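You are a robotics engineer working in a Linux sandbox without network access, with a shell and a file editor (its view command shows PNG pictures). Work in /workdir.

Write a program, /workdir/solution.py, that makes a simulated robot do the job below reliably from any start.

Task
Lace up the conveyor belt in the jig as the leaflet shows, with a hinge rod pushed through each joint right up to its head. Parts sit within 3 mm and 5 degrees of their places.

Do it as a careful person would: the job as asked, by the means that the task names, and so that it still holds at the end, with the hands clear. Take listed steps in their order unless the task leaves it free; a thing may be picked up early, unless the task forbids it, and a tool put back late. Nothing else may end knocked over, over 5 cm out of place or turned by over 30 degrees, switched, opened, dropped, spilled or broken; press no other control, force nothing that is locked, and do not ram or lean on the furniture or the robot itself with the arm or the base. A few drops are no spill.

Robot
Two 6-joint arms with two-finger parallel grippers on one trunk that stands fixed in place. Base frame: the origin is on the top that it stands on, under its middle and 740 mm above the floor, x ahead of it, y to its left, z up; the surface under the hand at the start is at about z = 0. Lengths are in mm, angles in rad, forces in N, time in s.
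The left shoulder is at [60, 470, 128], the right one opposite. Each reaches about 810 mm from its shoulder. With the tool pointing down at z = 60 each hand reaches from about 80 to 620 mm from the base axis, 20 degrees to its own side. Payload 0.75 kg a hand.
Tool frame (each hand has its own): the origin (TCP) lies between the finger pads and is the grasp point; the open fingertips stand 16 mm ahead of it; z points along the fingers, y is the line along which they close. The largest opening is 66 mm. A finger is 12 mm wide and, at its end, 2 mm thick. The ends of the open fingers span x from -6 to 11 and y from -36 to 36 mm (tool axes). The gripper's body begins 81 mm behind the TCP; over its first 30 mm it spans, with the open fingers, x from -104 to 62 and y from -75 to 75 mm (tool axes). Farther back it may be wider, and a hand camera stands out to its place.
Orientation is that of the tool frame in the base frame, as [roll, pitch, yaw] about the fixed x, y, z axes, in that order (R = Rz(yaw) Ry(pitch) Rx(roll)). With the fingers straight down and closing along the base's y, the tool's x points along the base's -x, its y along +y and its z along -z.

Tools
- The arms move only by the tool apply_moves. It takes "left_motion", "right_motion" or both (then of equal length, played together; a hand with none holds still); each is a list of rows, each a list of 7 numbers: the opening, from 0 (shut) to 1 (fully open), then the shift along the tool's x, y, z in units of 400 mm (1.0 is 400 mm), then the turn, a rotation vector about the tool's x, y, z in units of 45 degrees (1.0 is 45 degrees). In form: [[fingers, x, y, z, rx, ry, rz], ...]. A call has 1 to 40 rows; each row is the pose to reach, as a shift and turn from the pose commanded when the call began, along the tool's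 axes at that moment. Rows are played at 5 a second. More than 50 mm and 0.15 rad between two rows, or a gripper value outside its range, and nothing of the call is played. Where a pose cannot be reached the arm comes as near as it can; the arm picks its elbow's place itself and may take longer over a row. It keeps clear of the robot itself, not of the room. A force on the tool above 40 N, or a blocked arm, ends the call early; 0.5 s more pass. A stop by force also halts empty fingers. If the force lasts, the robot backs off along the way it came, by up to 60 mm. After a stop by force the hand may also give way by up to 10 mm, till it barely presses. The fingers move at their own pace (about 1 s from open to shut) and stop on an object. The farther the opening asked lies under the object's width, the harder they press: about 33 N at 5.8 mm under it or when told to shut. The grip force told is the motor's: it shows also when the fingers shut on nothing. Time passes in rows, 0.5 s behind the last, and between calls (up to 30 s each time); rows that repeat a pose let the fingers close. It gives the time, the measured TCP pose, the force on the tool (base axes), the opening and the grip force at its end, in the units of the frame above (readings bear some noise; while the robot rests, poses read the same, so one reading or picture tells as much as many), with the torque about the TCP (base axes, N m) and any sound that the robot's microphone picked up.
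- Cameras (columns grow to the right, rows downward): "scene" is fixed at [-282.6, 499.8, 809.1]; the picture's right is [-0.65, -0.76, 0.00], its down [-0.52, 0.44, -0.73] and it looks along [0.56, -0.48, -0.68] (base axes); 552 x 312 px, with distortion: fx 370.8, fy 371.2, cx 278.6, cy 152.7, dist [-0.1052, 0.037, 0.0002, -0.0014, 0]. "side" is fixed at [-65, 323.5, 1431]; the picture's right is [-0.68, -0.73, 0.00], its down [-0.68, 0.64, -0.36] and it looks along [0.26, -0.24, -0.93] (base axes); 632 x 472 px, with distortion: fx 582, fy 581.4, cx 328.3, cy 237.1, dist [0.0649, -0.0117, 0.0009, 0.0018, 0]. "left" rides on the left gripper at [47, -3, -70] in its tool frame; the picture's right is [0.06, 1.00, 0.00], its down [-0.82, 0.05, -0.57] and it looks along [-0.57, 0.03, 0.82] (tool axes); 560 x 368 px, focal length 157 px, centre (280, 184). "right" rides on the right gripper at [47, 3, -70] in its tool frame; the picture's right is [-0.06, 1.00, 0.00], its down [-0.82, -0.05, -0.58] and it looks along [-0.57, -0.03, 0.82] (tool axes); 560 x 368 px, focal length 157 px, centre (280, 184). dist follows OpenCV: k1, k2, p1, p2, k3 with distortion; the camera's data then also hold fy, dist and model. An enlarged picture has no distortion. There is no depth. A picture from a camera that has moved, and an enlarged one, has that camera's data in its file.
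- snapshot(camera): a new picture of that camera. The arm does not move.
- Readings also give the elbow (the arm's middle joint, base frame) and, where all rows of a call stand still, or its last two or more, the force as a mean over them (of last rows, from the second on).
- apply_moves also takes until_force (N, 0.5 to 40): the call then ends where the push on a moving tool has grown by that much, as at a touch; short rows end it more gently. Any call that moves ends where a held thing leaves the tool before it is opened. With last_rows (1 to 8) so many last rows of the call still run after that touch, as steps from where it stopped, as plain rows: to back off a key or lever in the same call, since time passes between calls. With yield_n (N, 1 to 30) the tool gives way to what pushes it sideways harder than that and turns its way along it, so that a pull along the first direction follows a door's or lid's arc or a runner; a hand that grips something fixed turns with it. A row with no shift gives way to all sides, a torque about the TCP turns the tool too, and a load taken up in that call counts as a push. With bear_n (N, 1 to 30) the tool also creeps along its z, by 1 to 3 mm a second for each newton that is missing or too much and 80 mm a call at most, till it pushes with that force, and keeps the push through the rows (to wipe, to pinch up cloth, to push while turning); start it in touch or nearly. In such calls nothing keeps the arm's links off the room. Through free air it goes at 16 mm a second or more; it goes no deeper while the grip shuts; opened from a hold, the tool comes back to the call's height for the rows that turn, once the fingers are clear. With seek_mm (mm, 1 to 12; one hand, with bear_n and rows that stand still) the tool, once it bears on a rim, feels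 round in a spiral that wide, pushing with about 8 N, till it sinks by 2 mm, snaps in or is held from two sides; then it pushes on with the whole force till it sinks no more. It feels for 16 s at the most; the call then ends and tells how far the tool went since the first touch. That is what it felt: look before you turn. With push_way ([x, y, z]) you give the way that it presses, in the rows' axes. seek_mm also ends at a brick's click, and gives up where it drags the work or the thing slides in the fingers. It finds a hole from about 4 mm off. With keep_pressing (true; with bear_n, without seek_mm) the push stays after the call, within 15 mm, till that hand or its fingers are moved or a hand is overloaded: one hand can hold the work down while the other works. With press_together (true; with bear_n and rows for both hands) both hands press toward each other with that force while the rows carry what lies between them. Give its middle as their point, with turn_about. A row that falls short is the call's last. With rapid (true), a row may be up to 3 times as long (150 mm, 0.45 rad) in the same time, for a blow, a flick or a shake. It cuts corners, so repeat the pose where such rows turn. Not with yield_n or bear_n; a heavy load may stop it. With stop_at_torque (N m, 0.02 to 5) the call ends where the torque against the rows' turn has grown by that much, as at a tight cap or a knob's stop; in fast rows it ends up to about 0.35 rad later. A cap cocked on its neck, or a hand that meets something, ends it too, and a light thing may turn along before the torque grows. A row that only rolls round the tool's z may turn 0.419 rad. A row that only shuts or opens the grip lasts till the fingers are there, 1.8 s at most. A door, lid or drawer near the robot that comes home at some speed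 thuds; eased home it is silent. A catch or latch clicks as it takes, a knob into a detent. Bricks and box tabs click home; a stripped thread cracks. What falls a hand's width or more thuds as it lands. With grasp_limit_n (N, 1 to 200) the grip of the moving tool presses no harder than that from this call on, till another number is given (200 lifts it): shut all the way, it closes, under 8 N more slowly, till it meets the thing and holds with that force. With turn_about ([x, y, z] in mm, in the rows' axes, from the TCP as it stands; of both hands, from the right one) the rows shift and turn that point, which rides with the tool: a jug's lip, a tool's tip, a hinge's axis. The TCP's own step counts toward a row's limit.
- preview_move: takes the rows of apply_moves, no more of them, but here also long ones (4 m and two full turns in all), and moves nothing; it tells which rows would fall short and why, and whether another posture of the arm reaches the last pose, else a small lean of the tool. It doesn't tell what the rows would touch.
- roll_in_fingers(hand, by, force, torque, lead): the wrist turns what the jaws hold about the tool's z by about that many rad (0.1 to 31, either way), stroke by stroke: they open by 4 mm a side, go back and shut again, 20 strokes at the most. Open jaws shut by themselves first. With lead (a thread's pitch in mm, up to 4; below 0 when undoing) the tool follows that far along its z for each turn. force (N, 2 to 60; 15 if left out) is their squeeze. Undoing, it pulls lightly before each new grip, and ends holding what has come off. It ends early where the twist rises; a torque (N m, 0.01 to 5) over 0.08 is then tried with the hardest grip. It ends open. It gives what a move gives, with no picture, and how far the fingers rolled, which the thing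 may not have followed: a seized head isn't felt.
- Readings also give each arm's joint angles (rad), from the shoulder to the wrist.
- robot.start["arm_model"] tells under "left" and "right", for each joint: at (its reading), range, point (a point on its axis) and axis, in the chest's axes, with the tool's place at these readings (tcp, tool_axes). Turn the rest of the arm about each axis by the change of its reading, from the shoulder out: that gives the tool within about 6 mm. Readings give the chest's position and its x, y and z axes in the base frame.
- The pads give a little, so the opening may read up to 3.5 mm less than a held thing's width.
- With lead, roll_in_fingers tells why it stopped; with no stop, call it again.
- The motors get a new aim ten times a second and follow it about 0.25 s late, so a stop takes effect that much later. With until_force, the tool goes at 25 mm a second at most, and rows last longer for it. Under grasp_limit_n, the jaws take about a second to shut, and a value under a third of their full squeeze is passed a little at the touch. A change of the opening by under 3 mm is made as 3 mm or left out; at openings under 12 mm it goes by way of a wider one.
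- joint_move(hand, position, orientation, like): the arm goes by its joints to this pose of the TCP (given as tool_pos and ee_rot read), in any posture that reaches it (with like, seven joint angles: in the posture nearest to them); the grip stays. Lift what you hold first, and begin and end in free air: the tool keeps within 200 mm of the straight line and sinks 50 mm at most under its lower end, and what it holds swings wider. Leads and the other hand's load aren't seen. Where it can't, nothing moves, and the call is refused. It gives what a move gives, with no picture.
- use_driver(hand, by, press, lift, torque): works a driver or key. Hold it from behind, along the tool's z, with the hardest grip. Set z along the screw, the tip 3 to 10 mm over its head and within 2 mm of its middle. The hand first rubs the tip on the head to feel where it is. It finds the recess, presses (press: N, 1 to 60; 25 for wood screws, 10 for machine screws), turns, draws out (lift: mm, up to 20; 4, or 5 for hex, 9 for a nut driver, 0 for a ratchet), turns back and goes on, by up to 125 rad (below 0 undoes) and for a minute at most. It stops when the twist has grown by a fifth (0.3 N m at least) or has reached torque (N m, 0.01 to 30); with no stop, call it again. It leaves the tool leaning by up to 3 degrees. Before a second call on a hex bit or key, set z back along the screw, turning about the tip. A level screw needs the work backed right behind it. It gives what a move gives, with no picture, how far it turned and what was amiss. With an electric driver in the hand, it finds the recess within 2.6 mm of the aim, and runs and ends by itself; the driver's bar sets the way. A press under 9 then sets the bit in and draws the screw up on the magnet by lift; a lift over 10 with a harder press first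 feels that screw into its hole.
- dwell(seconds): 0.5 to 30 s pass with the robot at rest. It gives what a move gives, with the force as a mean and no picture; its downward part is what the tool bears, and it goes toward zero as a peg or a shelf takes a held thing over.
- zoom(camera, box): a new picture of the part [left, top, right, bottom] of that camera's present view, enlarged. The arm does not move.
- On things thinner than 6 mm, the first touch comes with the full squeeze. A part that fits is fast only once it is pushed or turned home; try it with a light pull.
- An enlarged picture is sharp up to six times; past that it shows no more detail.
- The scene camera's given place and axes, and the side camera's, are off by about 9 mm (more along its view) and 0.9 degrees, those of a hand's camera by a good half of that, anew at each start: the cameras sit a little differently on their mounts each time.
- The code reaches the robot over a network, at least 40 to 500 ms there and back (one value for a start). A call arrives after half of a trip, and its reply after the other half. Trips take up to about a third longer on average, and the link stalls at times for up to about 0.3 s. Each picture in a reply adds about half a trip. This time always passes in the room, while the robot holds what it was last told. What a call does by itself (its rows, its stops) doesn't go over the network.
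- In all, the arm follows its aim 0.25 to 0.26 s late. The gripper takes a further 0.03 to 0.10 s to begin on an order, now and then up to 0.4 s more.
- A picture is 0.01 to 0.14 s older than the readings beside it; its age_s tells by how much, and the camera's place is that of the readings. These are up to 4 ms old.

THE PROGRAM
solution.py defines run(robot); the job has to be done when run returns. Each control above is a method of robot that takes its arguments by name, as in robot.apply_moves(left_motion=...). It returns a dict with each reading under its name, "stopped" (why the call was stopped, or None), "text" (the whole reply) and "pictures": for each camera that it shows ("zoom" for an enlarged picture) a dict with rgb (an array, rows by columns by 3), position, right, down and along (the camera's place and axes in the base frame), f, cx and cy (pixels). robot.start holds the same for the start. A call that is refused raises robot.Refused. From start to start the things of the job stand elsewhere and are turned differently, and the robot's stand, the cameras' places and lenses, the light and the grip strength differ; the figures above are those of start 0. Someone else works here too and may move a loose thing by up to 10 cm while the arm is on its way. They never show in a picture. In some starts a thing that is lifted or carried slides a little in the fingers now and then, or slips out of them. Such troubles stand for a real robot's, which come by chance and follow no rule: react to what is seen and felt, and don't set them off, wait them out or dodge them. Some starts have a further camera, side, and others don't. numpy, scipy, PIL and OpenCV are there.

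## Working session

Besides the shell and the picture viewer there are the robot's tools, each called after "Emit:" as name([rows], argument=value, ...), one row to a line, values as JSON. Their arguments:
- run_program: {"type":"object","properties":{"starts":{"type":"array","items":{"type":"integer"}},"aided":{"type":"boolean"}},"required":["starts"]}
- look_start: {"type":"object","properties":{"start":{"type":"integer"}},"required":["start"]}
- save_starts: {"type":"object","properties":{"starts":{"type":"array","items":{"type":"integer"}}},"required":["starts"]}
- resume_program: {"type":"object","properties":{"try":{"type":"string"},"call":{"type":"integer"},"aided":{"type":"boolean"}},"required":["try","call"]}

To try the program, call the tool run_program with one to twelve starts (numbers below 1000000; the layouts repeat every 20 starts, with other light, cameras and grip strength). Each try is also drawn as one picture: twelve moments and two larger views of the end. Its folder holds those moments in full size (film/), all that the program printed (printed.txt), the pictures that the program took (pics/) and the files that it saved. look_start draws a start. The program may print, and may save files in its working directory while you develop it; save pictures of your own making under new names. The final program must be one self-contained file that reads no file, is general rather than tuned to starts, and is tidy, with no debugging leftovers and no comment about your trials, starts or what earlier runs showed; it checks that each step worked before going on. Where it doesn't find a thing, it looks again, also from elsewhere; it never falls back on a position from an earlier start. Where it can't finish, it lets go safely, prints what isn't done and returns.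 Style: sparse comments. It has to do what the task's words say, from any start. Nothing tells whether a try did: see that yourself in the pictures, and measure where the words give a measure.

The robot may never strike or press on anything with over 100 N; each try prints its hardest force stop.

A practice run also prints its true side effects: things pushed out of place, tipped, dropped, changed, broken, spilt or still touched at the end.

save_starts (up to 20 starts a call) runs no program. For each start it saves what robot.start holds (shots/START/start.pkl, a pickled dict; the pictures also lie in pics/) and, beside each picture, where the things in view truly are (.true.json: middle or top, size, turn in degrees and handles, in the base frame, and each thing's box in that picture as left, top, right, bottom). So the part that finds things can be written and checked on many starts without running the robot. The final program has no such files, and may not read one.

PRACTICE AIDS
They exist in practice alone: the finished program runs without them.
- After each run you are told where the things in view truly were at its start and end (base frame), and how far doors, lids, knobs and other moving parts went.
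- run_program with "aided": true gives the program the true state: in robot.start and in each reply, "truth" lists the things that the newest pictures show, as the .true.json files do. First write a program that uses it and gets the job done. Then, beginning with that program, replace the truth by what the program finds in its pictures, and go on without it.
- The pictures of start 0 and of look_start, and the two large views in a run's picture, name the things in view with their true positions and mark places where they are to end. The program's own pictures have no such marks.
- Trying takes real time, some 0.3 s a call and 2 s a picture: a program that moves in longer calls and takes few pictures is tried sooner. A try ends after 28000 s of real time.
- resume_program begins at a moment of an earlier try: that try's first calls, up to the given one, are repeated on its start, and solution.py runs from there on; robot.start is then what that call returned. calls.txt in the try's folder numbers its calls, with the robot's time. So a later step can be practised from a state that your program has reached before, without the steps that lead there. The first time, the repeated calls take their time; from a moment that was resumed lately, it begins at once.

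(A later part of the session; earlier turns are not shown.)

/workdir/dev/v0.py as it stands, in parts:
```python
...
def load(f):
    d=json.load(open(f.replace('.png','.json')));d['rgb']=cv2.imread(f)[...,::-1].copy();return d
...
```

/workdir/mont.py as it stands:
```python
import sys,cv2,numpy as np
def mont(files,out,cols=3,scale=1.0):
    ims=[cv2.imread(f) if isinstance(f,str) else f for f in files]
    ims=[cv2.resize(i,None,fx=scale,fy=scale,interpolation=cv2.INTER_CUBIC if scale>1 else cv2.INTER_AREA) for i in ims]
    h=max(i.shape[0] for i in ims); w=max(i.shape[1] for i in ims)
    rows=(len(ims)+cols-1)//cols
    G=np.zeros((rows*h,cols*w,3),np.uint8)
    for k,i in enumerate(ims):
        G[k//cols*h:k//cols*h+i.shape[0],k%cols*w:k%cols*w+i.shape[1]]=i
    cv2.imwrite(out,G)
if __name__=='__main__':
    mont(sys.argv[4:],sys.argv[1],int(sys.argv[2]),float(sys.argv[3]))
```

Emit:
run_program(starts=[252,253,254,255,256,257,258,259,260,267,270,271])

```text
start 252: the program ran to its end; ended at 625 s after 366 calls; force stops 0; side effects: none; picture: runs/068_start252/film.png
truly, at the start (base frame, mm): flight module middle [238.0, 381.0, 26.0], turned -41.0 degrees; hinge rod middle [247.0, -441.0, 25.0], turned -6.0 degrees; flat belt module middle [25.0, 192.0, 8.0], turned -157.0 degrees; hinge rod middle [284.0, -445.0, 25.0], turned 174.0 degrees; flat belt module middle [257.0, 185.0, 8.0], turned -96.0 degrees; hinge rod middle [318.0, -449.0, 25.0], turned 174.0 degrees; flight module middle [559.0, 216.0, 26.0], turned 142.0 degrees; hinge rod middle [353.0, -453.0, 25.0], turned 174.0 degrees; flat belt module middle [387.0, 183.0, 8.0], turned -83.0 degrees; hinge rod middle [388.0, -457.0, 25.0], turned 174.0 degrees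; rod rack middle [318.0, -449.0, 13.0], turned -96.0 degrees; family tray lid middle [305.0, 745.0, 14.0], turned 0.0 degrees; leaflet middle [573.0, -137.0, 133.0], turned -94.0 degrees
truly, at the end (base frame, mm): flight module middle [367.0, -44.0, 54.0], turned 89.0 degrees; hinge rod middle [233.0, -47.0, 35.0], turned -1.0 degrees; flat belt module middle [291.0, -44.0, 36.0], turned -91.0 degrees; hinge rod middle [272.0, -48.0, 35.0], turned 179.0 degrees; flat belt module middle [329.0, -44.0, 36.0], turned -91.0 degrees; hinge rod middle [310.0, -48.0, 35.0], turned 179.0 degrees; flight module middle [252.0, -44.0, 54.0], turned -91.0 degrees; hinge rod middle [348.0, -47.0, 35.0], turned 179.0 degrees; flat belt module middle [214.0, -44.0, 36.0], turned -91.0 degrees; hinge rod middle [386.0, -48.0, 36.0], turned 180.0 degrees; rod rack middle [315.0, -449.0, 13.0], turned -97.0 degrees; leaflet middle [573.0, -137.0, 133.0], turned -94.0 degrees; family tray lid middle [305.0, 745.0, 14.0], turned 0.0 degrees
The belt is laced.

start 253: the program ran to its end; ended at 561 s after 363 calls; force stops 0; side effects: none; picture: runs/068_start253/film.png
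truly, at the start (base frame, mm): flight module middle [527.0, 392.0, 26.0], turned -81.0 degrees; hinge rod middle [198.0, -225.0, 25.0], turned -14.0 degrees; flat belt module middle [86.0, 219.0, 8.0], turned 151.0 degrees; hinge rod middle [233.0, -234.0, 25.0], turned 166.0 degrees; flat belt module middle [271.0, 241.0, 8.0], turned -88.0 degrees; hinge rod middle [267.0, -243.0, 25.0], turned 166.0 degrees; flight module middle [300.0, 418.0, 26.0], turned 73.0 degrees; hinge rod middle [301.0, -252.0, 25.0], turned 166.0 degrees; flat belt module middle [394.0, 190.0, 8.0], turned 92.0 degrees; hinge rod middle [335.0, -260.0, 25.0], turned 166.0 degrees; rod rack middle [267.0, -243.0, 13.0], turned -104.0 degrees
truly, at the end (base frame, mm): flight module middle [304.0, 6.0, 54.0], turned -90.0 degrees; hinge rod middle [285.0, 3.0, 35.0], turned 0.0 degrees; flat belt module middle [380.0, 6.0, 36.0], turned 90.0 degrees; hinge rod middle [323.0, 3.0, 35.0], turned 180.0 degrees; flat belt module middle [342.0, 6.0, 36.0], turned -90.0 degrees; hinge rod middle [361.0, 2.0, 35.0], turned 180.0 degrees; flight module middle [418.0, 6.0, 54.0], turned -90.0 degrees; hinge rod middle [399.0, 3.0, 35.0], turned -180.0 degrees; flat belt module middle [267.0, 5.0, 36.0], turned 90.0 degrees; hinge rod middle [436.0, 2.0, 36.0], turned -180.0 degrees; rod rack middle [266.0, -243.0, 13.0], turned -105.0 degrees
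The belt is laced.

start 254: the program ran to its end; ended at 565 s after 358 calls; force stops 0; side effects: none; picture: runs/068_start254/film.png
truly, at the start (base frame, mm): flight module middle [241.0, 364.0, 26.0], turned 21.0 degrees; hinge rod middle [228.0, -395.0, 25.0], turned -31.0 degrees; flat belt module middle [135.0, 183.0, 8.0], turned -89.0 degrees; hinge rod middle [259.0, -413.0, 25.0], turned 149.0 degrees; flat belt module middle [220.0, 181.0, 8.0], turned -93.0 degrees; hinge rod middle [289.0, -431.0, 25.0], turned 149.0 degrees; flight module middle [498.0, 263.0, 26.0], turned 131.0 degrees; hinge rod middle [319.0, -449.0, 25.0], turned 149.0 degrees; flat belt module middle [319.0, 115.0, 8.0], turned -95.0 degrees; hinge rod middle [349.0, -467.0, 25.0], turned 149.0 degrees; rod rack middle [288.0, -431.0, 13.0], turned -121.0 degrees; family tray lid middle [305.0, 745.0, 14.0], turned 0.0 degrees
truly, at the end (base frame, mm): flight module middle [367.0, -44.0, 54.0], turned -91.0 degrees; hinge rod middle [235.0, -47.0, 35.0], turned -1.0 degrees; flat belt module middle [329.0, -44.0, 36.0], turned -91.0 degrees; hinge rod middle [272.0, -47.0, 35.0], turned 179.0 degrees; flat belt module middle [291.0, -44.0, 36.0], turned -91.0 degrees; hinge rod middle [310.0, -47.0, 35.0], turned 179.0 degrees; flight module middle [254.0, -44.0, 54.0], turned 89.0 degrees; hinge rod middle [347.0, -47.0, 35.0], turned 179.0 degrees; flat belt module middle [216.0, -45.0, 36.0], turned -91.0 degrees; hinge rod middle [386.0, -48.0, 36.0], turned 180.0 degrees; rod rack middle [285.0, -430.0, 13.0], turned -122.0 degrees; family tray lid middle [305.0, 745.0, 14.0], turned 0.0 degrees
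The belt is laced.

start 255: the program ran to its end; ended at 582 s after 366 calls; force stops 0; side effects: none; picture: runs/068_start255/film.png
truly, at the start (base frame, mm): flight module middle [276.0, 372.0, 26.0], turned 175.0 degrees; hinge rod middle [288.0, -291.0, 25.0], turned -35.0 degrees; flat belt module middle [118.0, 113.0, 8.0], turned -5.0 degrees; hinge rod middle [318.0, -312.0, 25.0], turned 145.0 degrees; flat belt module middle [267.0, 138.0, 8.0], turned -84.0 degrees; hinge rod middle [347.0, -332.0, 25.0], turned 145.0 degrees; flight module middle [408.0, 346.0, 26.0], turned 94.0 degrees; hinge rod middle [375.0, -352.0, 25.0], turned 145.0 degrees; flat belt module middle [351.0, 152.0, 8.0], turned -92.0 degrees; hinge rod middle [404.0, -373.0, 25.0], turned 145.0 degrees; rod rack middle [346.0, -332.0, 13.0], turned -125.0 degrees
truly, at the end (base frame, mm): flight module middle [367.0, -44.0, 54.0], turned -91.0 degrees; hinge rod middle [310.0, -47.0, 35.0], turned -1.0 degrees; flat belt module middle [329.0, -44.0, 36.0], turned 89.0 degrees; hinge rod middle [273.0, -48.0, 35.0], turned 179.0 degrees; flat belt module middle [292.0, -44.0, 36.0], turned -91.0 degrees; hinge rod middle [235.0, -47.0, 35.0], turned 179.0 degrees; flight module middle [254.0, -45.0, 54.0], turned 89.0 degrees; hinge rod middle [386.0, -48.0, 36.0], turned 180.0 degrees; flat belt module middle [217.0, -45.0, 36.0], turned -91.0 degrees; hinge rod middle [348.0, -47.0, 35.0], turned 179.0 degrees; rod rack middle [344.0, -332.0, 13.0], turned -125.0 degrees; family tray lid middle [305.0, 745.0, 14.0], turned 0.0 degrees
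The belt is laced.

start 256: the program ran to its end; ended at 641 s after 384 calls; force stops 0; side effects: none; picture: runs/068_start256/film.png
truly, at the start (base frame, mm): flight module middle [295.0, 365.0, 26.0], turned 80.0 degrees; hinge rod middle [208.0, -402.0, 25.0], turned 28.0 degrees; flat belt module middle [115.0, 175.0, 8.0], turned 36.0 degrees; hinge rod middle [240.0, -384.0, 25.0], turned -152.0 degrees; flat belt module middle [269.0, 173.0, 8.0], turned -88.0 degrees; hinge rod middle [271.0, -368.0, 25.0], turned -152.0 degrees; flight module middle [493.0, 259.0, 26.0], turned 134.0 degrees; hinge rod middle [302.0, -351.0, 25.0], turned -152.0 degrees; flat belt module middle [363.0, 118.0, 8.0], turned -94.0 degrees; hinge rod middle [333.0, -335.0, 25.0], turned -152.0 degrees; rod rack middle [271.0, -369.0, 13.0], turned -62.0 degrees; leaflet middle [582.0, -89.0, 133.0], turned -90.0 degrees
truly, at the end (base frame, mm): flight module middle [367.0, -44.0, 54.0], turned -90.0 degrees; hinge rod middle [234.0, -47.0, 35.0], turned -1.0 degrees; flat belt module middle [329.0, -44.0, 36.0], turned 89.0 degrees; hinge rod middle [272.0, -47.0, 35.0], turned 179.0 degrees; flat belt module middle [291.0, -44.0, 36.0], turned -91.0 degrees; hinge rod middle [310.0, -47.0, 35.0], turned 180.0 degrees; flight module middle [253.0, -44.0, 54.0], turned -91.0 degrees; hinge rod middle [348.0, -47.0, 35.0], turned 179.0 degrees; flat belt module middle [215.0, -44.0, 36.0], turned -91.0 degrees; hinge rod middle [386.0, -48.0, 36.0], turned 180.0 degrees; rod rack middle [269.0, -369.0, 13.0], turned -61.0 degrees; family tray lid middle [305.0, 745.0, 14.0], turned 0.0 degrees; leaflet middle [582.0, -89.0, 133.0], turned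 -90.0 degrees
Setback: the part is no longer where it was
The belt is laced.

start 257: the program ran to its end; ended at 626 s after 359 calls; force stops 0; side effects: none; picture: runs/068_start257/film.png
truly, at the start (base frame, mm): flight module middle [208.0, 374.0, 26.0], turned -161.0 degrees; hinge rod middle [308.0, -260.0, 25.0], turned 8.0 degrees; flat belt module middle [98.0, 131.0, 8.0], turned 159.0 degrees; hinge rod middle [344.0, -255.0, 25.0], turned -172.0 degrees; flat belt module middle [288.0, 228.0, 8.0], turned -62.0 degrees; hinge rod middle [379.0, -250.0, 25.0], turned -172.0 degrees; flight module middle [614.0, 245.0, 26.0], turned -2.0 degrees; hinge rod middle [413.0, -245.0, 25.0], turned -172.0 degrees; flat belt module middle [398.0, 160.0, 8.0], turned -89.0 degrees; hinge rod middle [448.0, -240.0, 25.0], turned -172.0 degrees; rod rack middle [378.0, -251.0, 13.0], turned -82.0 degrees; family tray lid middle [355.0, 795.0, 14.0], turned 0.0 degrees
truly, at the end (base frame, mm): flight module middle [417.0, 6.0, 54.0], turned 90.0 degrees; hinge rod middle [321.0, 3.0, 35.0], turned -1.0 degrees; flat belt module middle [379.0, 6.0, 36.0], turned -91.0 degrees; hinge rod middle [359.0, 2.0, 35.0], turned 179.0 degrees; flat belt module middle [340.0, 6.0, 36.0], turned -91.0 degrees; hinge rod middle [282.0, 4.0, 35.0], turned 179.0 degrees; flight module middle [301.0, 6.0, 54.0], turned 89.0 degrees; hinge rod middle [398.0, 3.0, 35.0], turned 180.0 degrees; flat belt module middle [263.0, 6.0, 36.0], turned -91.0 degrees; hinge rod middle [436.0, 2.0, 36.0], turned 180.0 degrees; rod rack middle [374.0, -251.0, 13.0], turned -82.0 degrees
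The belt is laced.

start 258: the program ran to its end; ended at 663 s after 370 calls; force stops 0; side effects: none; picture: runs/068_start258/film.png
truly, at the start (base frame, mm): flight module middle [243.0, 332.0, 26.0], turned 154.0 degrees; hinge rod middle [187.0, -353.0, 25.0], turned 14.0 degrees; flat belt module middle [139.0, 96.0, 8.0], turned -135.0 degrees; hinge rod middle [222.0, -344.0, 25.0], turned -166.0 degrees; flat belt module middle [276.0, 156.0, 8.0], turned -90.0 degrees; hinge rod middle [256.0, -335.0, 25.0], turned -166.0 degrees; flight module middle [455.0, 302.0, 26.0], turned 15.0 degrees; hinge rod middle [290.0, -327.0, 25.0], turned -166.0 degrees; flat belt module middle [367.0, 157.0, 8.0], turned 73.0 degrees; hinge rod middle [324.0, -319.0, 25.0], turned -166.0 degrees; rod rack middle [255.0, -336.0, 13.0], turned -76.0 degrees; family tray lid middle [305.0, 745.0, 14.0], turned 0.0 degrees
truly, at the end (base frame, mm): flight module middle [367.0, -45.0, 54.0], turned -90.0 degrees; hinge rod middle [234.0, -47.0, 35.0], turned 0.0 degrees; flat belt module middle [330.0, -45.0, 36.0], turned -90.0 degrees; hinge rod middle [273.0, -48.0, 35.0], turned 180.0 degrees; flat belt module middle [291.0, -44.0, 36.0], turned -90.0 degrees; hinge rod middle [310.0, -48.0, 35.0], turned 180.0 degrees; flight module middle [254.0, -44.0, 54.0], turned 90.0 degrees; hinge rod middle [348.0, -48.0, 35.0], turned 180.0 degrees; flat belt module middle [215.0, -44.0, 36.0], turned 90.0 degrees; hinge rod middle [386.0, -48.0, 36.0], turned -180.0 degrees; rod rack middle [253.0, -337.0, 13.0], turned -76.0 degrees; family tray lid middle [305.0, 745.0, 14.0], turned 0.0 degrees
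The belt is laced.

start 259: the program ran to its end; ended at 746 s after 365 calls; force stops 0; side effects: none; picture: runs/068_start259/film.png
truly, at the start (base frame, mm): flight module middle [224.0, 328.0, 26.0], turned 163.0 degrees; hinge rod middle [288.0, -353.0, 25.0], turned 38.0 degrees; flat belt module middle [126.0, 110.0, 8.0], turned 36.0 degrees; hinge rod middle [317.0, -330.0, 25.0], turned -142.0 degrees; flat belt module middle [263.0, 174.0, 8.0], turned -89.0 degrees; hinge rod middle [344.0, -309.0, 25.0], turned -142.0 degrees; flight module middle [557.0, 218.0, 26.0], turned 7.0 degrees; hinge rod middle [372.0, -287.0, 25.0], turned -142.0 degrees; flat belt module middle [379.0, 143.0, 8.0], turned -107.0 degrees; hinge rod middle [400.0, -266.0, 25.0], turned -142.0 degrees; rod rack middle [344.0, -310.0, 13.0], turned -52.0 degrees
truly, at the end (base frame, mm): flight module middle [368.0, -44.0, 54.0], turned -90.0 degrees; hinge rod middle [274.0, -47.0, 35.0], turned 0.0 degrees; flat belt module middle [330.0, -44.0, 36.0], turned 90.0 degrees; hinge rod middle [311.0, -48.0, 35.0], turned 180.0 degrees; flat belt module middle [293.0, -44.0, 36.0], turned -90.0 degrees; hinge rod middle [349.0, -47.0, 35.0], turned 180.0 degrees; flight module middle [255.0, -44.0, 54.0], turned 90.0 degrees; hinge rod middle [386.0, -48.0, 36.0], turned -180.0 degrees; flat belt module middle [217.0, -44.0, 36.0], turned -90.0 degrees; hinge rod middle [236.0, -47.0, 35.0], turned -180.0 degrees; rod rack middle [342.0, -311.0, 13.0], turned -52.0 degrees; family tray lid middle [305.0, 745.0, 14.0], turned 0.0 degrees
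Setback: the part is no longer where it was
The belt is laced.

start 260: the program ran to its end; ended at 612 s after 397 calls; force stops 0; side effects: none; picture: runs/068_start260/film.png
truly, at the start (base frame, mm): flight module middle [263.0, 316.0, 26.0], turned 25.0 degrees; hinge rod middle [349.0, -331.0, 25.0], turned -29.0 degrees; flat belt module middle [153.0, 104.0, 8.0], turned 46.0 degrees; hinge rod middle [381.0, -349.0, 25.0], turned 151.0 degrees; flat belt module middle [325.0, 160.0, 8.0], turned -77.0 degrees; hinge rod middle [412.0, -366.0, 25.0], turned 151.0 degrees; flight module middle [500.0, 170.0, 26.0], turned -92.0 degrees; hinge rod middle [442.0, -383.0, 25.0], turned 151.0 degrees; flat belt module middle [421.0, 208.0, 8.0], turned -93.0 degrees; hinge rod middle [473.0, -400.0, 25.0], turned 151.0 degrees; rod rack middle [411.0, -366.0, 13.0], turned -119.0 degrees
truly, at the end (base frame, mm): flight module middle [418.0, -44.0, 54.0], turned -90.0 degrees; hinge rod middle [361.0, -47.0, 35.0], turned 0.0 degrees; flat belt module middle [379.0, -44.0, 36.0], turned 90.0 degrees; hinge rod middle [323.0, -47.0, 35.0], turned 180.0 degrees; flat belt module middle [342.0, -44.0, 36.0], turned -90.0 degrees; hinge rod middle [285.0, -47.0, 35.0], turned 180.0 degrees; flight module middle [304.0, -44.0, 54.0], turned -91.0 degrees; hinge rod middle [436.0, -48.0, 36.0], turned -180.0 degrees; flat belt module middle [266.0, -44.0, 36.0], turned -91.0 degrees; hinge rod middle [399.0, -47.0, 35.0], turned 180.0 degrees; rod rack middle [408.0, -366.0, 13.0], turned -119.0 degrees; family tray lid middle [355.0, 745.0, 14.0], turned 0.0 degrees
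Setback: the part slipped out of the hand
The belt is laced.

start 267: the program ran to its end; ended at 638 s after 373 calls; force stops 0; side effects: none; picture: runs/068_start267/film.png
truly, at the start (base frame, mm): flight module middle [241.0, 410.0, 26.0], turned 130.0 degrees; hinge rod middle [197.0, -331.0, 25.0], turned -14.0 degrees; flat belt module middle [125.0, 100.0, 8.0], turned 29.0 degrees; hinge rod middle [232.0, -340.0, 25.0], turned 166.0 degrees; flat belt module middle [303.0, 224.0, 8.0], turned -73.0 degrees; hinge rod middle [266.0, -348.0, 25.0], turned 166.0 degrees; flight module middle [550.0, 275.0, 26.0], turned -115.0 degrees; hinge rod middle [300.0, -357.0, 25.0], turned 166.0 degrees; flat belt module middle [398.0, 175.0, 8.0], turned 90.0 degrees; hinge rod middle [334.0, -365.0, 25.0], turned 166.0 degrees; rod rack middle [265.0, -349.0, 13.0], turned -104.0 degrees
truly, at the end (base frame, mm): flight module middle [417.0, 6.0, 54.0], turned -90.0 degrees; hinge rod middle [285.0, 3.0, 35.0], turned 0.0 degrees; flat belt module middle [342.0, 6.0, 36.0], turned 90.0 degrees; hinge rod middle [323.0, 3.0, 35.0], turned 180.0 degrees; flat belt module middle [379.0, 6.0, 36.0], turned -90.0 degrees; hinge rod middle [361.0, 3.0, 35.0], turned 180.0 degrees; flight module middle [304.0, 6.0, 54.0], turned -91.0 degrees; hinge rod middle [398.0, 3.0, 35.0], turned 180.0 degrees; flat belt module middle [267.0, 6.0, 36.0], turned 89.0 degrees; hinge rod middle [436.0, 2.0, 36.0], turned 180.0 degrees; rod rack middle [261.0, -348.0, 13.0], turned -104.0 degrees
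The belt is laced.

start 270: the program ran to its end; ended at 711 s after 392 calls; force stops 0; side effects: none; picture: runs/068_start270/film.png
truly, at the start (base frame, mm): flight module middle [347.0, 328.0, 26.0], turned 20.0 degrees; hinge rod middle [247.0, -470.0, 25.0], turned 18.0 degrees; flat belt module middle [38.0, 119.0, 8.0], turned -158.0 degrees; hinge rod middle [282.0, -459.0, 25.0], turned -162.0 degrees; flat belt module middle [181.0, 142.0, 8.0], turned -92.0 degrees; hinge rod middle [315.0, -448.0, 25.0], turned -162.0 degrees; flight module middle [341.0, 180.0, 26.0], turned -89.0 degrees; hinge rod middle [348.0, -438.0, 25.0], turned -162.0 degrees; flat belt module middle [260.0, 157.0, 8.0], turned -91.0 degrees; hinge rod middle [382.0, -427.0, 25.0], turned -162.0 degrees; rod rack middle [315.0, -449.0, 13.0], turned -72.0 degrees; leaflet middle [489.0, -75.0, 133.0], turned -90.0 degrees
truly, at the end (base frame, mm): flight module middle [267.0, -44.0, 54.0], turned 90.0 degrees; hinge rod middle [286.0, -48.0, 36.0], turned 0.0 degrees; flat belt module middle [230.0, -44.0, 36.0], turned -90.0 degrees; hinge rod middle [249.0, -47.0, 35.0], turned 180.0 degrees; flat belt module middle [192.0, -44.0, 36.0], turned -90.0 degrees; hinge rod middle [211.0, -47.0, 35.0], turned 180.0 degrees; flight module middle [155.0, -44.0, 54.0], turned -90.0 degrees; hinge rod middle [174.0, -47.0, 35.0], turned -180.0 degrees; flat belt module middle [117.0, -44.0, 36.0], turned -90.0 degrees; hinge rod middle [136.0, -47.0, 35.0], turned 180.0 degrees; rod rack middle [309.0, -450.0, 13.0], turned -74.0 degrees; leaflet middle [489.0, -75.0, 133.0], turned -90.0 degrees; family tray lid middle [205.0, 745.0, 14.0],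 turned 0.0 degrees
The belt is laced.

start 271: the program ran to its end; ended at 733 s after 386 calls; force stops 0; side effects: none; picture: runs/068_start271/film.png
truly, at the start (base frame, mm): flight module middle [237.0, 354.0, 26.0], turned 158.0 degrees; hinge rod middle [169.0, -266.0, 25.0], turned -9.0 degrees; flat belt module middle [72.0, 180.0, 8.0], turned 179.0 degrees; hinge rod middle [205.0, -271.0, 25.0], turned 171.0 degrees; flat belt module middle [195.0, 193.0, 8.0], turned -93.0 degrees; hinge rod middle [240.0, -277.0, 25.0], turned 171.0 degrees; flight module middle [450.0, 230.0, 26.0], turned -47.0 degrees; hinge rod middle [275.0, -282.0, 25.0], turned 171.0 degrees; flat belt module middle [318.0, 165.0, 8.0], turned -86.0 degrees; hinge rod middle [309.0, -288.0, 25.0], turned 171.0 degrees; rod rack middle [239.0, -277.0, 13.0], turned -99.0 degrees; family tray lid middle [255.0, 745.0, 14.0], turned 0.0 degrees; leaflet middle [519.0, -102.0, 133.0], turned -93.0 degrees
truly, at the end (base frame, mm): flight module middle [317.0, -44.0, 54.0], turned -90.0 degrees; hinge rod middle [184.0, -47.0, 35.0], turned 0.0 degrees; flat belt module middle [165.0, -44.0, 36.0], turned 90.0 degrees; hinge rod middle [223.0, -47.0, 35.0], turned 179.0 degrees; flat belt module middle [280.0, -44.0, 36.0], turned 90.0 degrees; hinge rod middle [261.0, -47.0, 35.0], turned 180.0 degrees; flight module middle [204.0, -44.0, 54.0], turned 90.0 degrees; hinge rod middle [299.0, -47.0, 35.0], turned -180.0 degrees; flat belt module middle [241.0, -44.0, 36.0], turned -91.0 degrees; hinge rod middle [336.0, -48.0, 36.0], turned 180.0 degrees; rod rack middle [233.0, -277.0, 13.0], turned -99.0 degrees; leaflet middle [519.0, -102.0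, 133.0], turned -93.0 degrees; family tray lid middle [255.0, 745.0, 14.0], turned 0.0 degrees
The belt is laced.
```

```bash
cd /workdir; for s in 257 252 258 256; do echo "== $s"; tail -n 22 runs/068_start$s/calls.txt | awk '{printf "%s:%s ", $2, substr($4,1,4)}'; echo; done; for r in 064_start127 064_start189 067_start250 067_start1080 067_start247 067_start192; do echo $r $(grep -A3 "^stretch" runs/$r/log.txt | grep "^stretch\|^shove" | tr '\n' ' '); done; grep -h "^stretch" runs/0[3-6]*/log.txt | awk '{printf "%.0f\n",$2*2}' | sort -n | uniq -c | awk '{printf "%.1f:%d ",$2/2,$1}'; ls runs/068_start257/pics | grep png | tail -n 8
```

```text
== 257
580.6:appl 581.9:appl 585.2:appl 586.5:appl 588.9:appl 590.8:appl 591.0:zoom 596.3:appl 601.4:appl 601.6:snap 607.0:appl 612.1:appl 612.3:zoom 614.3:appl 614.5:zoom 616.5:appl 616.7:zoom 618.6:appl 618.8:zoom 620.8:appl 620.9:zoom 626.2:appl 
== 252
583.5:appl 584.9:appl 587.4:appl 589.2:appl 589.4:zoom 594.0:appl 599.8:appl 600.7:appl 600.8:snap 606.5:appl 607.3:appl 612.0:appl 612.2:zoom 614.1:appl 614.2:zoom 616.2:appl 616.3:zoom 618.2:appl 618.4:zoom 620.2:appl 620.4:zoom 625.0:appl 
== 258
619.3:appl 620.8:appl 623.4:appl 625.3:appl 625.5:zoom 630.4:appl 636.0:appl 636.9:appl 637.2:snap 643.1:appl 644.0:appl 648.6:appl 648.8:zoom 650.9:appl 651.1:zoom 653.2:appl 653.4:zoom 655.6:appl 655.8:zoom 657.9:appl 658.1:zoom 662.9:appl 
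== 256
604.8:snap 610.4:appl 611.3:appl 615.7:appl 615.8:zoom 617.6:appl 617.8:zoom 619.6:appl 619.8:zoom 621.6:appl 621.8:zoom 625.0:appl 626.4:appl 627.9:appl 628.9:appl 630.3:appl 632.7:appl 634.6:appl 634.7:zoom 636.6:appl 636.7:zoom 641.3:appl 
064_start127 stretch 0.9
064_start189 stretch 1.0
067_start250 stretch 0.5
067_start1080 stretch 0.6
067_start247 stretch 0.1
067_start192 stretch -0.1 shove [0.1 0.9 1. ] [-4.3, 10.7, -0.7]
-2.5:1 -2.0:1 -1.5:4 -1.0:7 -0.5:5 -0.0:10 0.0:5 0.5:21 1.0:22 1.5:15 2.0:9 2.5:8 3.0:1 3.5:1 4.5:1 380_zoom.png
389_zoom.png
392_left.png
396_zoom.png
398_zoom.png
400_zoom.png
402_zoom.png
404_zoom.png
```

```bash
cd /workdir && ls shots | head -3; ls shots/$(ls shots | head -1)/pics; python - <<'E'
import json,glob
f=sorted(glob.glob('shots/*/pics/*scene*.true.json'))[0]; d=json.load(open(f)); print(f); print(json.dumps(d)[:900])
print({k for f in glob.glob('shots/1/pics/*.true.json')+glob.glob('start0/pics/*.true.json') for t in json.load(open(f)) for k in (t if isinstance(t,dict) else [t])})
E
python mont.py /tmp/m.png 2 1.2 runs/068_start257/pics/392_left.png runs/068_start257/pics/404_zoom.png
```

```text
0
1
10
000_left.json
000_left.png
000_left.true.json
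000_right.json
000_right.png
000_right.true.json
000_scene.json
000_scene.png
000_scene.true.json
000_side.json
000_side.png
000_side.true.json
shots/0/pics/000_scene.true.json
{"time_s": 0.0, "things": [{"name": "flight module", "centre": [263.0, 316.0, 26.0], "size": [151.0, 54.0, 52.0], "yaw": 25.0, "tilt": 0, "foot_top_z": [0.0, 52.0], "box": [171, 223, 227, 263]}, {"name": "hinge rod", "centre": [349.0, -331.0, 25.0], "size": [10.0, 10.0, 155.0], "yaw": -29.0, "tilt": 90, "foot_top_z": [19.0, 31.0], "box": [327, 117, 371, 124]}, {"name": "flat belt module", "centre": [153.0, 104.0, 8.0], "size": [151.0, 54.0, 16.0], "yaw": 46.0, "tilt": 0, "foot_top_z": [0.0, 16.0], "box": [261, 216, 320, 238]}, {"name": "hinge rod", "centre": [381.0, -349.0, 25.0], "size": [10.0, 10.0, 155.0], "yaw": 151.0, "tilt": 90, "foot_top_z": [19.0, 31.0], "box": [325, 111, 368, 118]}, {"name": "flat belt module", "centre": [325.0, 160.0, 8.0], "size": [151.0, 54.0, 16.0], "yaw": -77.0, "tilt": 0, "foot_top_z": [0.0, 16.0], "box": [209, 179, 260, 219]}, {"name": "hinge rod", "centr
{'time_s', 'things'}
```

View /tmp/m.png

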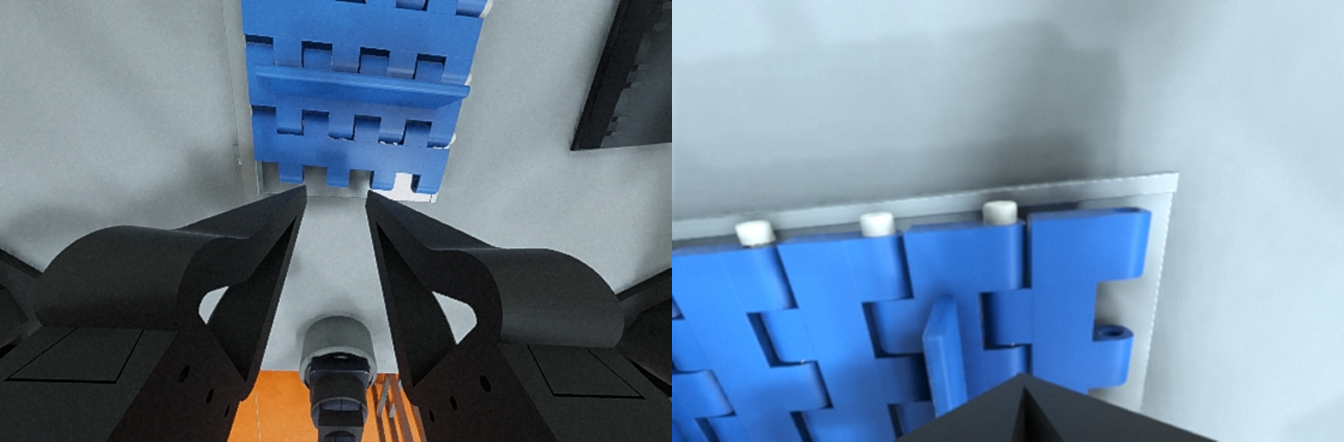

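```bash
cd /workdir && cmp solution.py final_v7.py && echo same && grep -n "def take_up_slack" -A60 src/e_job.py
```

```text
same
355:    def take_up_slack(self):
356-        """The hinges have play, which adds up along the belt; a belt that has crept out is pushed together."""
357-        arm, count = self.use("left"), len(self.belt)
358-        if not self.sight_last(arm):
359-            raise Setback("the end of the belt cannot be made out")
360-        T = self.world.pose(self.belt[count])
361-        stretch = -(inv(self.world.pose(self.world.jig)) @ T)[0, 3] - PITCH * count
362-        say('stretch', f'{-stretch:.1f}')  #D
363-        if stretch > 0:
364-            self.shove(arm, T @ shift(1), 1)
365-
366-    def set_aside(self, arm):
367-        """Lays the held module on a free spot of the table, as nearly upright as the hand allows."""
368-        world, module, terrain, options = self.world, arm.held, self.world.terrain(), []
369-        palm = apply(inv(arm.hold), PALM)
370-        roll = next((r for r in np.arange(0, 2.1, 0.1) if apply(resting(module.kind, r), palm)[:, 2].min() > 12), 0)
371-        rest, origin = resting(module.kind, roll), arm.origin[:2, 3]
372-        for spot in [origin] + [np.array(p) for p in product(range(130, 480, 40), range(0, 450, 40))]:
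373-            if world.gap(np.r_[spot, 8][None], terrain) > 30:
374-                for yaw in heading_of(arm.origin) + np.radians(np.arange(0, 360, 30)):
375-                    T = flat(*spot, 0, yaw) @ rest @ inv(arm.hold)
376-                    if arm.slack(T) > 0:
377-                        margins = (arm.slack(T), world.gap(apply(T, hand_points(36)), terrain),
378-                                   world.gap(apply(flat(*spot, 0, yaw), SLAB), terrain) - 8 - 20 * roll)
379-                        awkward = 0.03 * (norm(spot - origin) + 1.5 * norm(spot - [300, 230])) + 4 * abs(np.sin(yaw))
380-                        options.append((strain(*margins) + awkward, T))
381-        if not options:
382-            raise Setback("there is no free spot for the module")
383-        goal = min(options, key=lambda o: o[0])[1]
384-        say('aside', np.degrees(roll), desc(goal @ arm.hold).round())  #D
385-        self.lay_down(arm, goal)
386-        if roll > 0.15:
387-            world.things.remove(module)
388-            self.look_for(arm, "blue", world.middle(module))
389-
390-    def lay_down(self, arm, goal):
391-        thing = arm.held
392-        self.travel(arm, shift(z=40) @ goal)
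393-        self.look(arm, hold=False)
394-        arm.move(shift(z=10) @ goal, pace=8)
395-        arm.move(shift(z=0.5) @ goal, pace=4, learn=0)
396-        self.world.put(thing, goal @ arm.hold, spread((5, 5, 0.3), (0.003, 0.003, 0.05)))
397-        self.world.things.append(thing)
398-        arm.release(34)
399-        back = arm.tool() @ shift(z=-15)
400-        arm.move(back, shift(z=35) @ back, pace=8)
401-
402-    def add_module(self, k):
403-        kind = "flight" if k in FLIGHT_SLOTS else "flat"
404-        arm = next((arm for arm in self.arms.values() if arm.held and arm.held.kind != "rod"), None)
405-        if k not in self.belt:
406-            arm = self.use((arm or self.pick_module(k, kind)).side)
407-            view = self.look(arm)
408-            grip = inv(arm.hold)
409-            askew = grip[0, 0] < 0.75 or abs(grip[1, 1]) < 0.993 or self.strain_in_jig(arm, k, grip) > HOPELESS / 2
410-            if askew or arm.held.kind != kind or any(map(self.world.on_jig, self.loose("flat", "flight"))):
411-                self.set_aside(arm)
412-                raise Setback("the module had to be laid aside first")
413-            self.place_module(arm, k, view)
414-        self.close_up(arm or self.use("left"))
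415-
```

```bash
cd /workdir && ls | head -100 && ls -d tries/* 2>/dev/null | tail -5; grep -n "def shove" -A32 src/e_job.py; grep -n "def sight_last" -A25 src/e_job.py
```

```text
build.py
dev
e1.py
e10.py
e11.py
e12.py
e13.py
e14.py
e15.py
e16.py
e17.py
e18.py
e2.py
e3.py
e4.py
e5.py
e6.py
e7.py
e8.py
e9.py
exp.py
final_v1.py
final_v2.py
final_v3.py
final_v4.py
final_v5.py
final_v6.py
final_v7.py
lib0.py
mont.py
pics
runs
shots
sm.sh
solution.py
src
src_bak1
src_bak10
src_bak11
src_bak12
src_bak13
src_bak2
src_bak3
src_bak4
src_bak5
src_bak6
src_bak7
src_bak8
src_bak9
start0
327:    def shove(self, arm, T, gap):
328-        """Pushes the last module, which stands so far short of T, a little past there."""
329-        arm.opening = 0
330-        arm.move(*(self.behind_belt(arm, T, -gap - 7, z) for z in (25, 0)), pace=8)
331-        arm.move(self.behind_belt(arm, T, 9), pace=3, learn=0)
332-        say('shove', (inv(self.behind_belt(arm, T, 0)) @ arm.tool())[:3, 3], REPLIES[-1][2][arm.side + '_ft_force'])  #D
333-        arm.move(self.behind_belt(arm, T, -4), pace=4, learn=0)
334-
335-    def close_up(self, arm):
336-        """Checks the joints that have no rod yet, and pushes them shut from behind if they gape."""
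337-        last = len(self.belt)
338-        joints_left = [k for k in sorted(self.belt) if not self.member(k - 1).pinned]
339-        for _ in range(5):
340-            seen = self.sight_last(arm)
341-            gapes = {k: self.gape(k) if seen or k < last else np.inf for k in joints_left}
342-            gap = max(gapes.values())
343-            if gap < 1.8:
344-                return
345-            if gap == np.inf:
346-                for k in range(max(gapes, key=gapes.get), last + 1):
347-                    self.belt.pop(k).slot = None
348-                    self.done.discard(("module", k))
349-                raise Setback("a module does not lie in its place")
350-            self.shove(arm, self.slot(last), gap)
351-            for k in joints_left:
352-                self.expect_in_place(k)
353-        raise Setback("the joints do not close")
354-
355-    def take_up_slack(self):
356-        """The hinges have play, which adds up along the belt; a belt that has crept out is pushed together."""
357-        arm, count = self.use("left"), len(self.belt)
358-        if not self.sight_last(arm):
359-            raise Setback("the end of the belt cannot be made out")
317:    def sight_last(self, arm):
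318-        last = self.belt[len(self.belt)]
319-        for x, z in ((8, 70), (-7, 95), (-22, 120)):
320-            arm.opening = 32
321-            self.travel(arm, self.behind_belt(arm, self.slot(last.slot), x, z))
322-            if self.look(arm) is last.seen:
323-                return True
324-            self.world.loosen(last, spread((5, 3, 0), (0, 0, 0.05)))
325-        return False
326-
327-    def shove(self, arm, T, gap):
328-        """Pushes the last module, which stands so far short of T, a little past there."""
329-        arm.opening = 0
330-        arm.move(*(self.behind_belt(arm, T, -gap - 7, z) for z in (25, 0)), pace=8)
331-        arm.move(self.behind_belt(arm, T, 9), pace=3, learn=0)
332-        say('shove', (inv(self.behind_belt(arm, T, 0)) @ arm.tool())[:3, 3], REPLIES[-1][2][arm.side + '_ft_force'])  #D
333-        arm.move(self.behind_belt(arm, T, -4), pace=4, learn=0)
334-
335-    def close_up(self, arm):
336-        """Checks the joints that have no rod yet, and pushes them shut from behind if they gape."""
337-        last = len(self.belt)
338-        joints_left = [k for k in sorted(self.belt) if not self.member(k - 1).pinned]
339-        for _ in range(5):
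340-            seen = self.sight_last(arm)
341-            gapes = {k: self.gape(k) if seen or k < last else np.inf for k in joints_left}
342-            gap = max(gapes.values())
```

```bash
cd /workdir && find . -name printed.txt | wc -l; find . -name printed.txt | xargs grep -l "stretch" | wc -l; d=$(dirname $(find . -name printed.txt | sort | tail -1)); echo $d; ls $d; cat $d/printed.txt | tail -20
```

```text
375
1
./runs/068_start271
calls.txt
film
film.png
pics
printed.txt
solution.py
The belt is laced.
```

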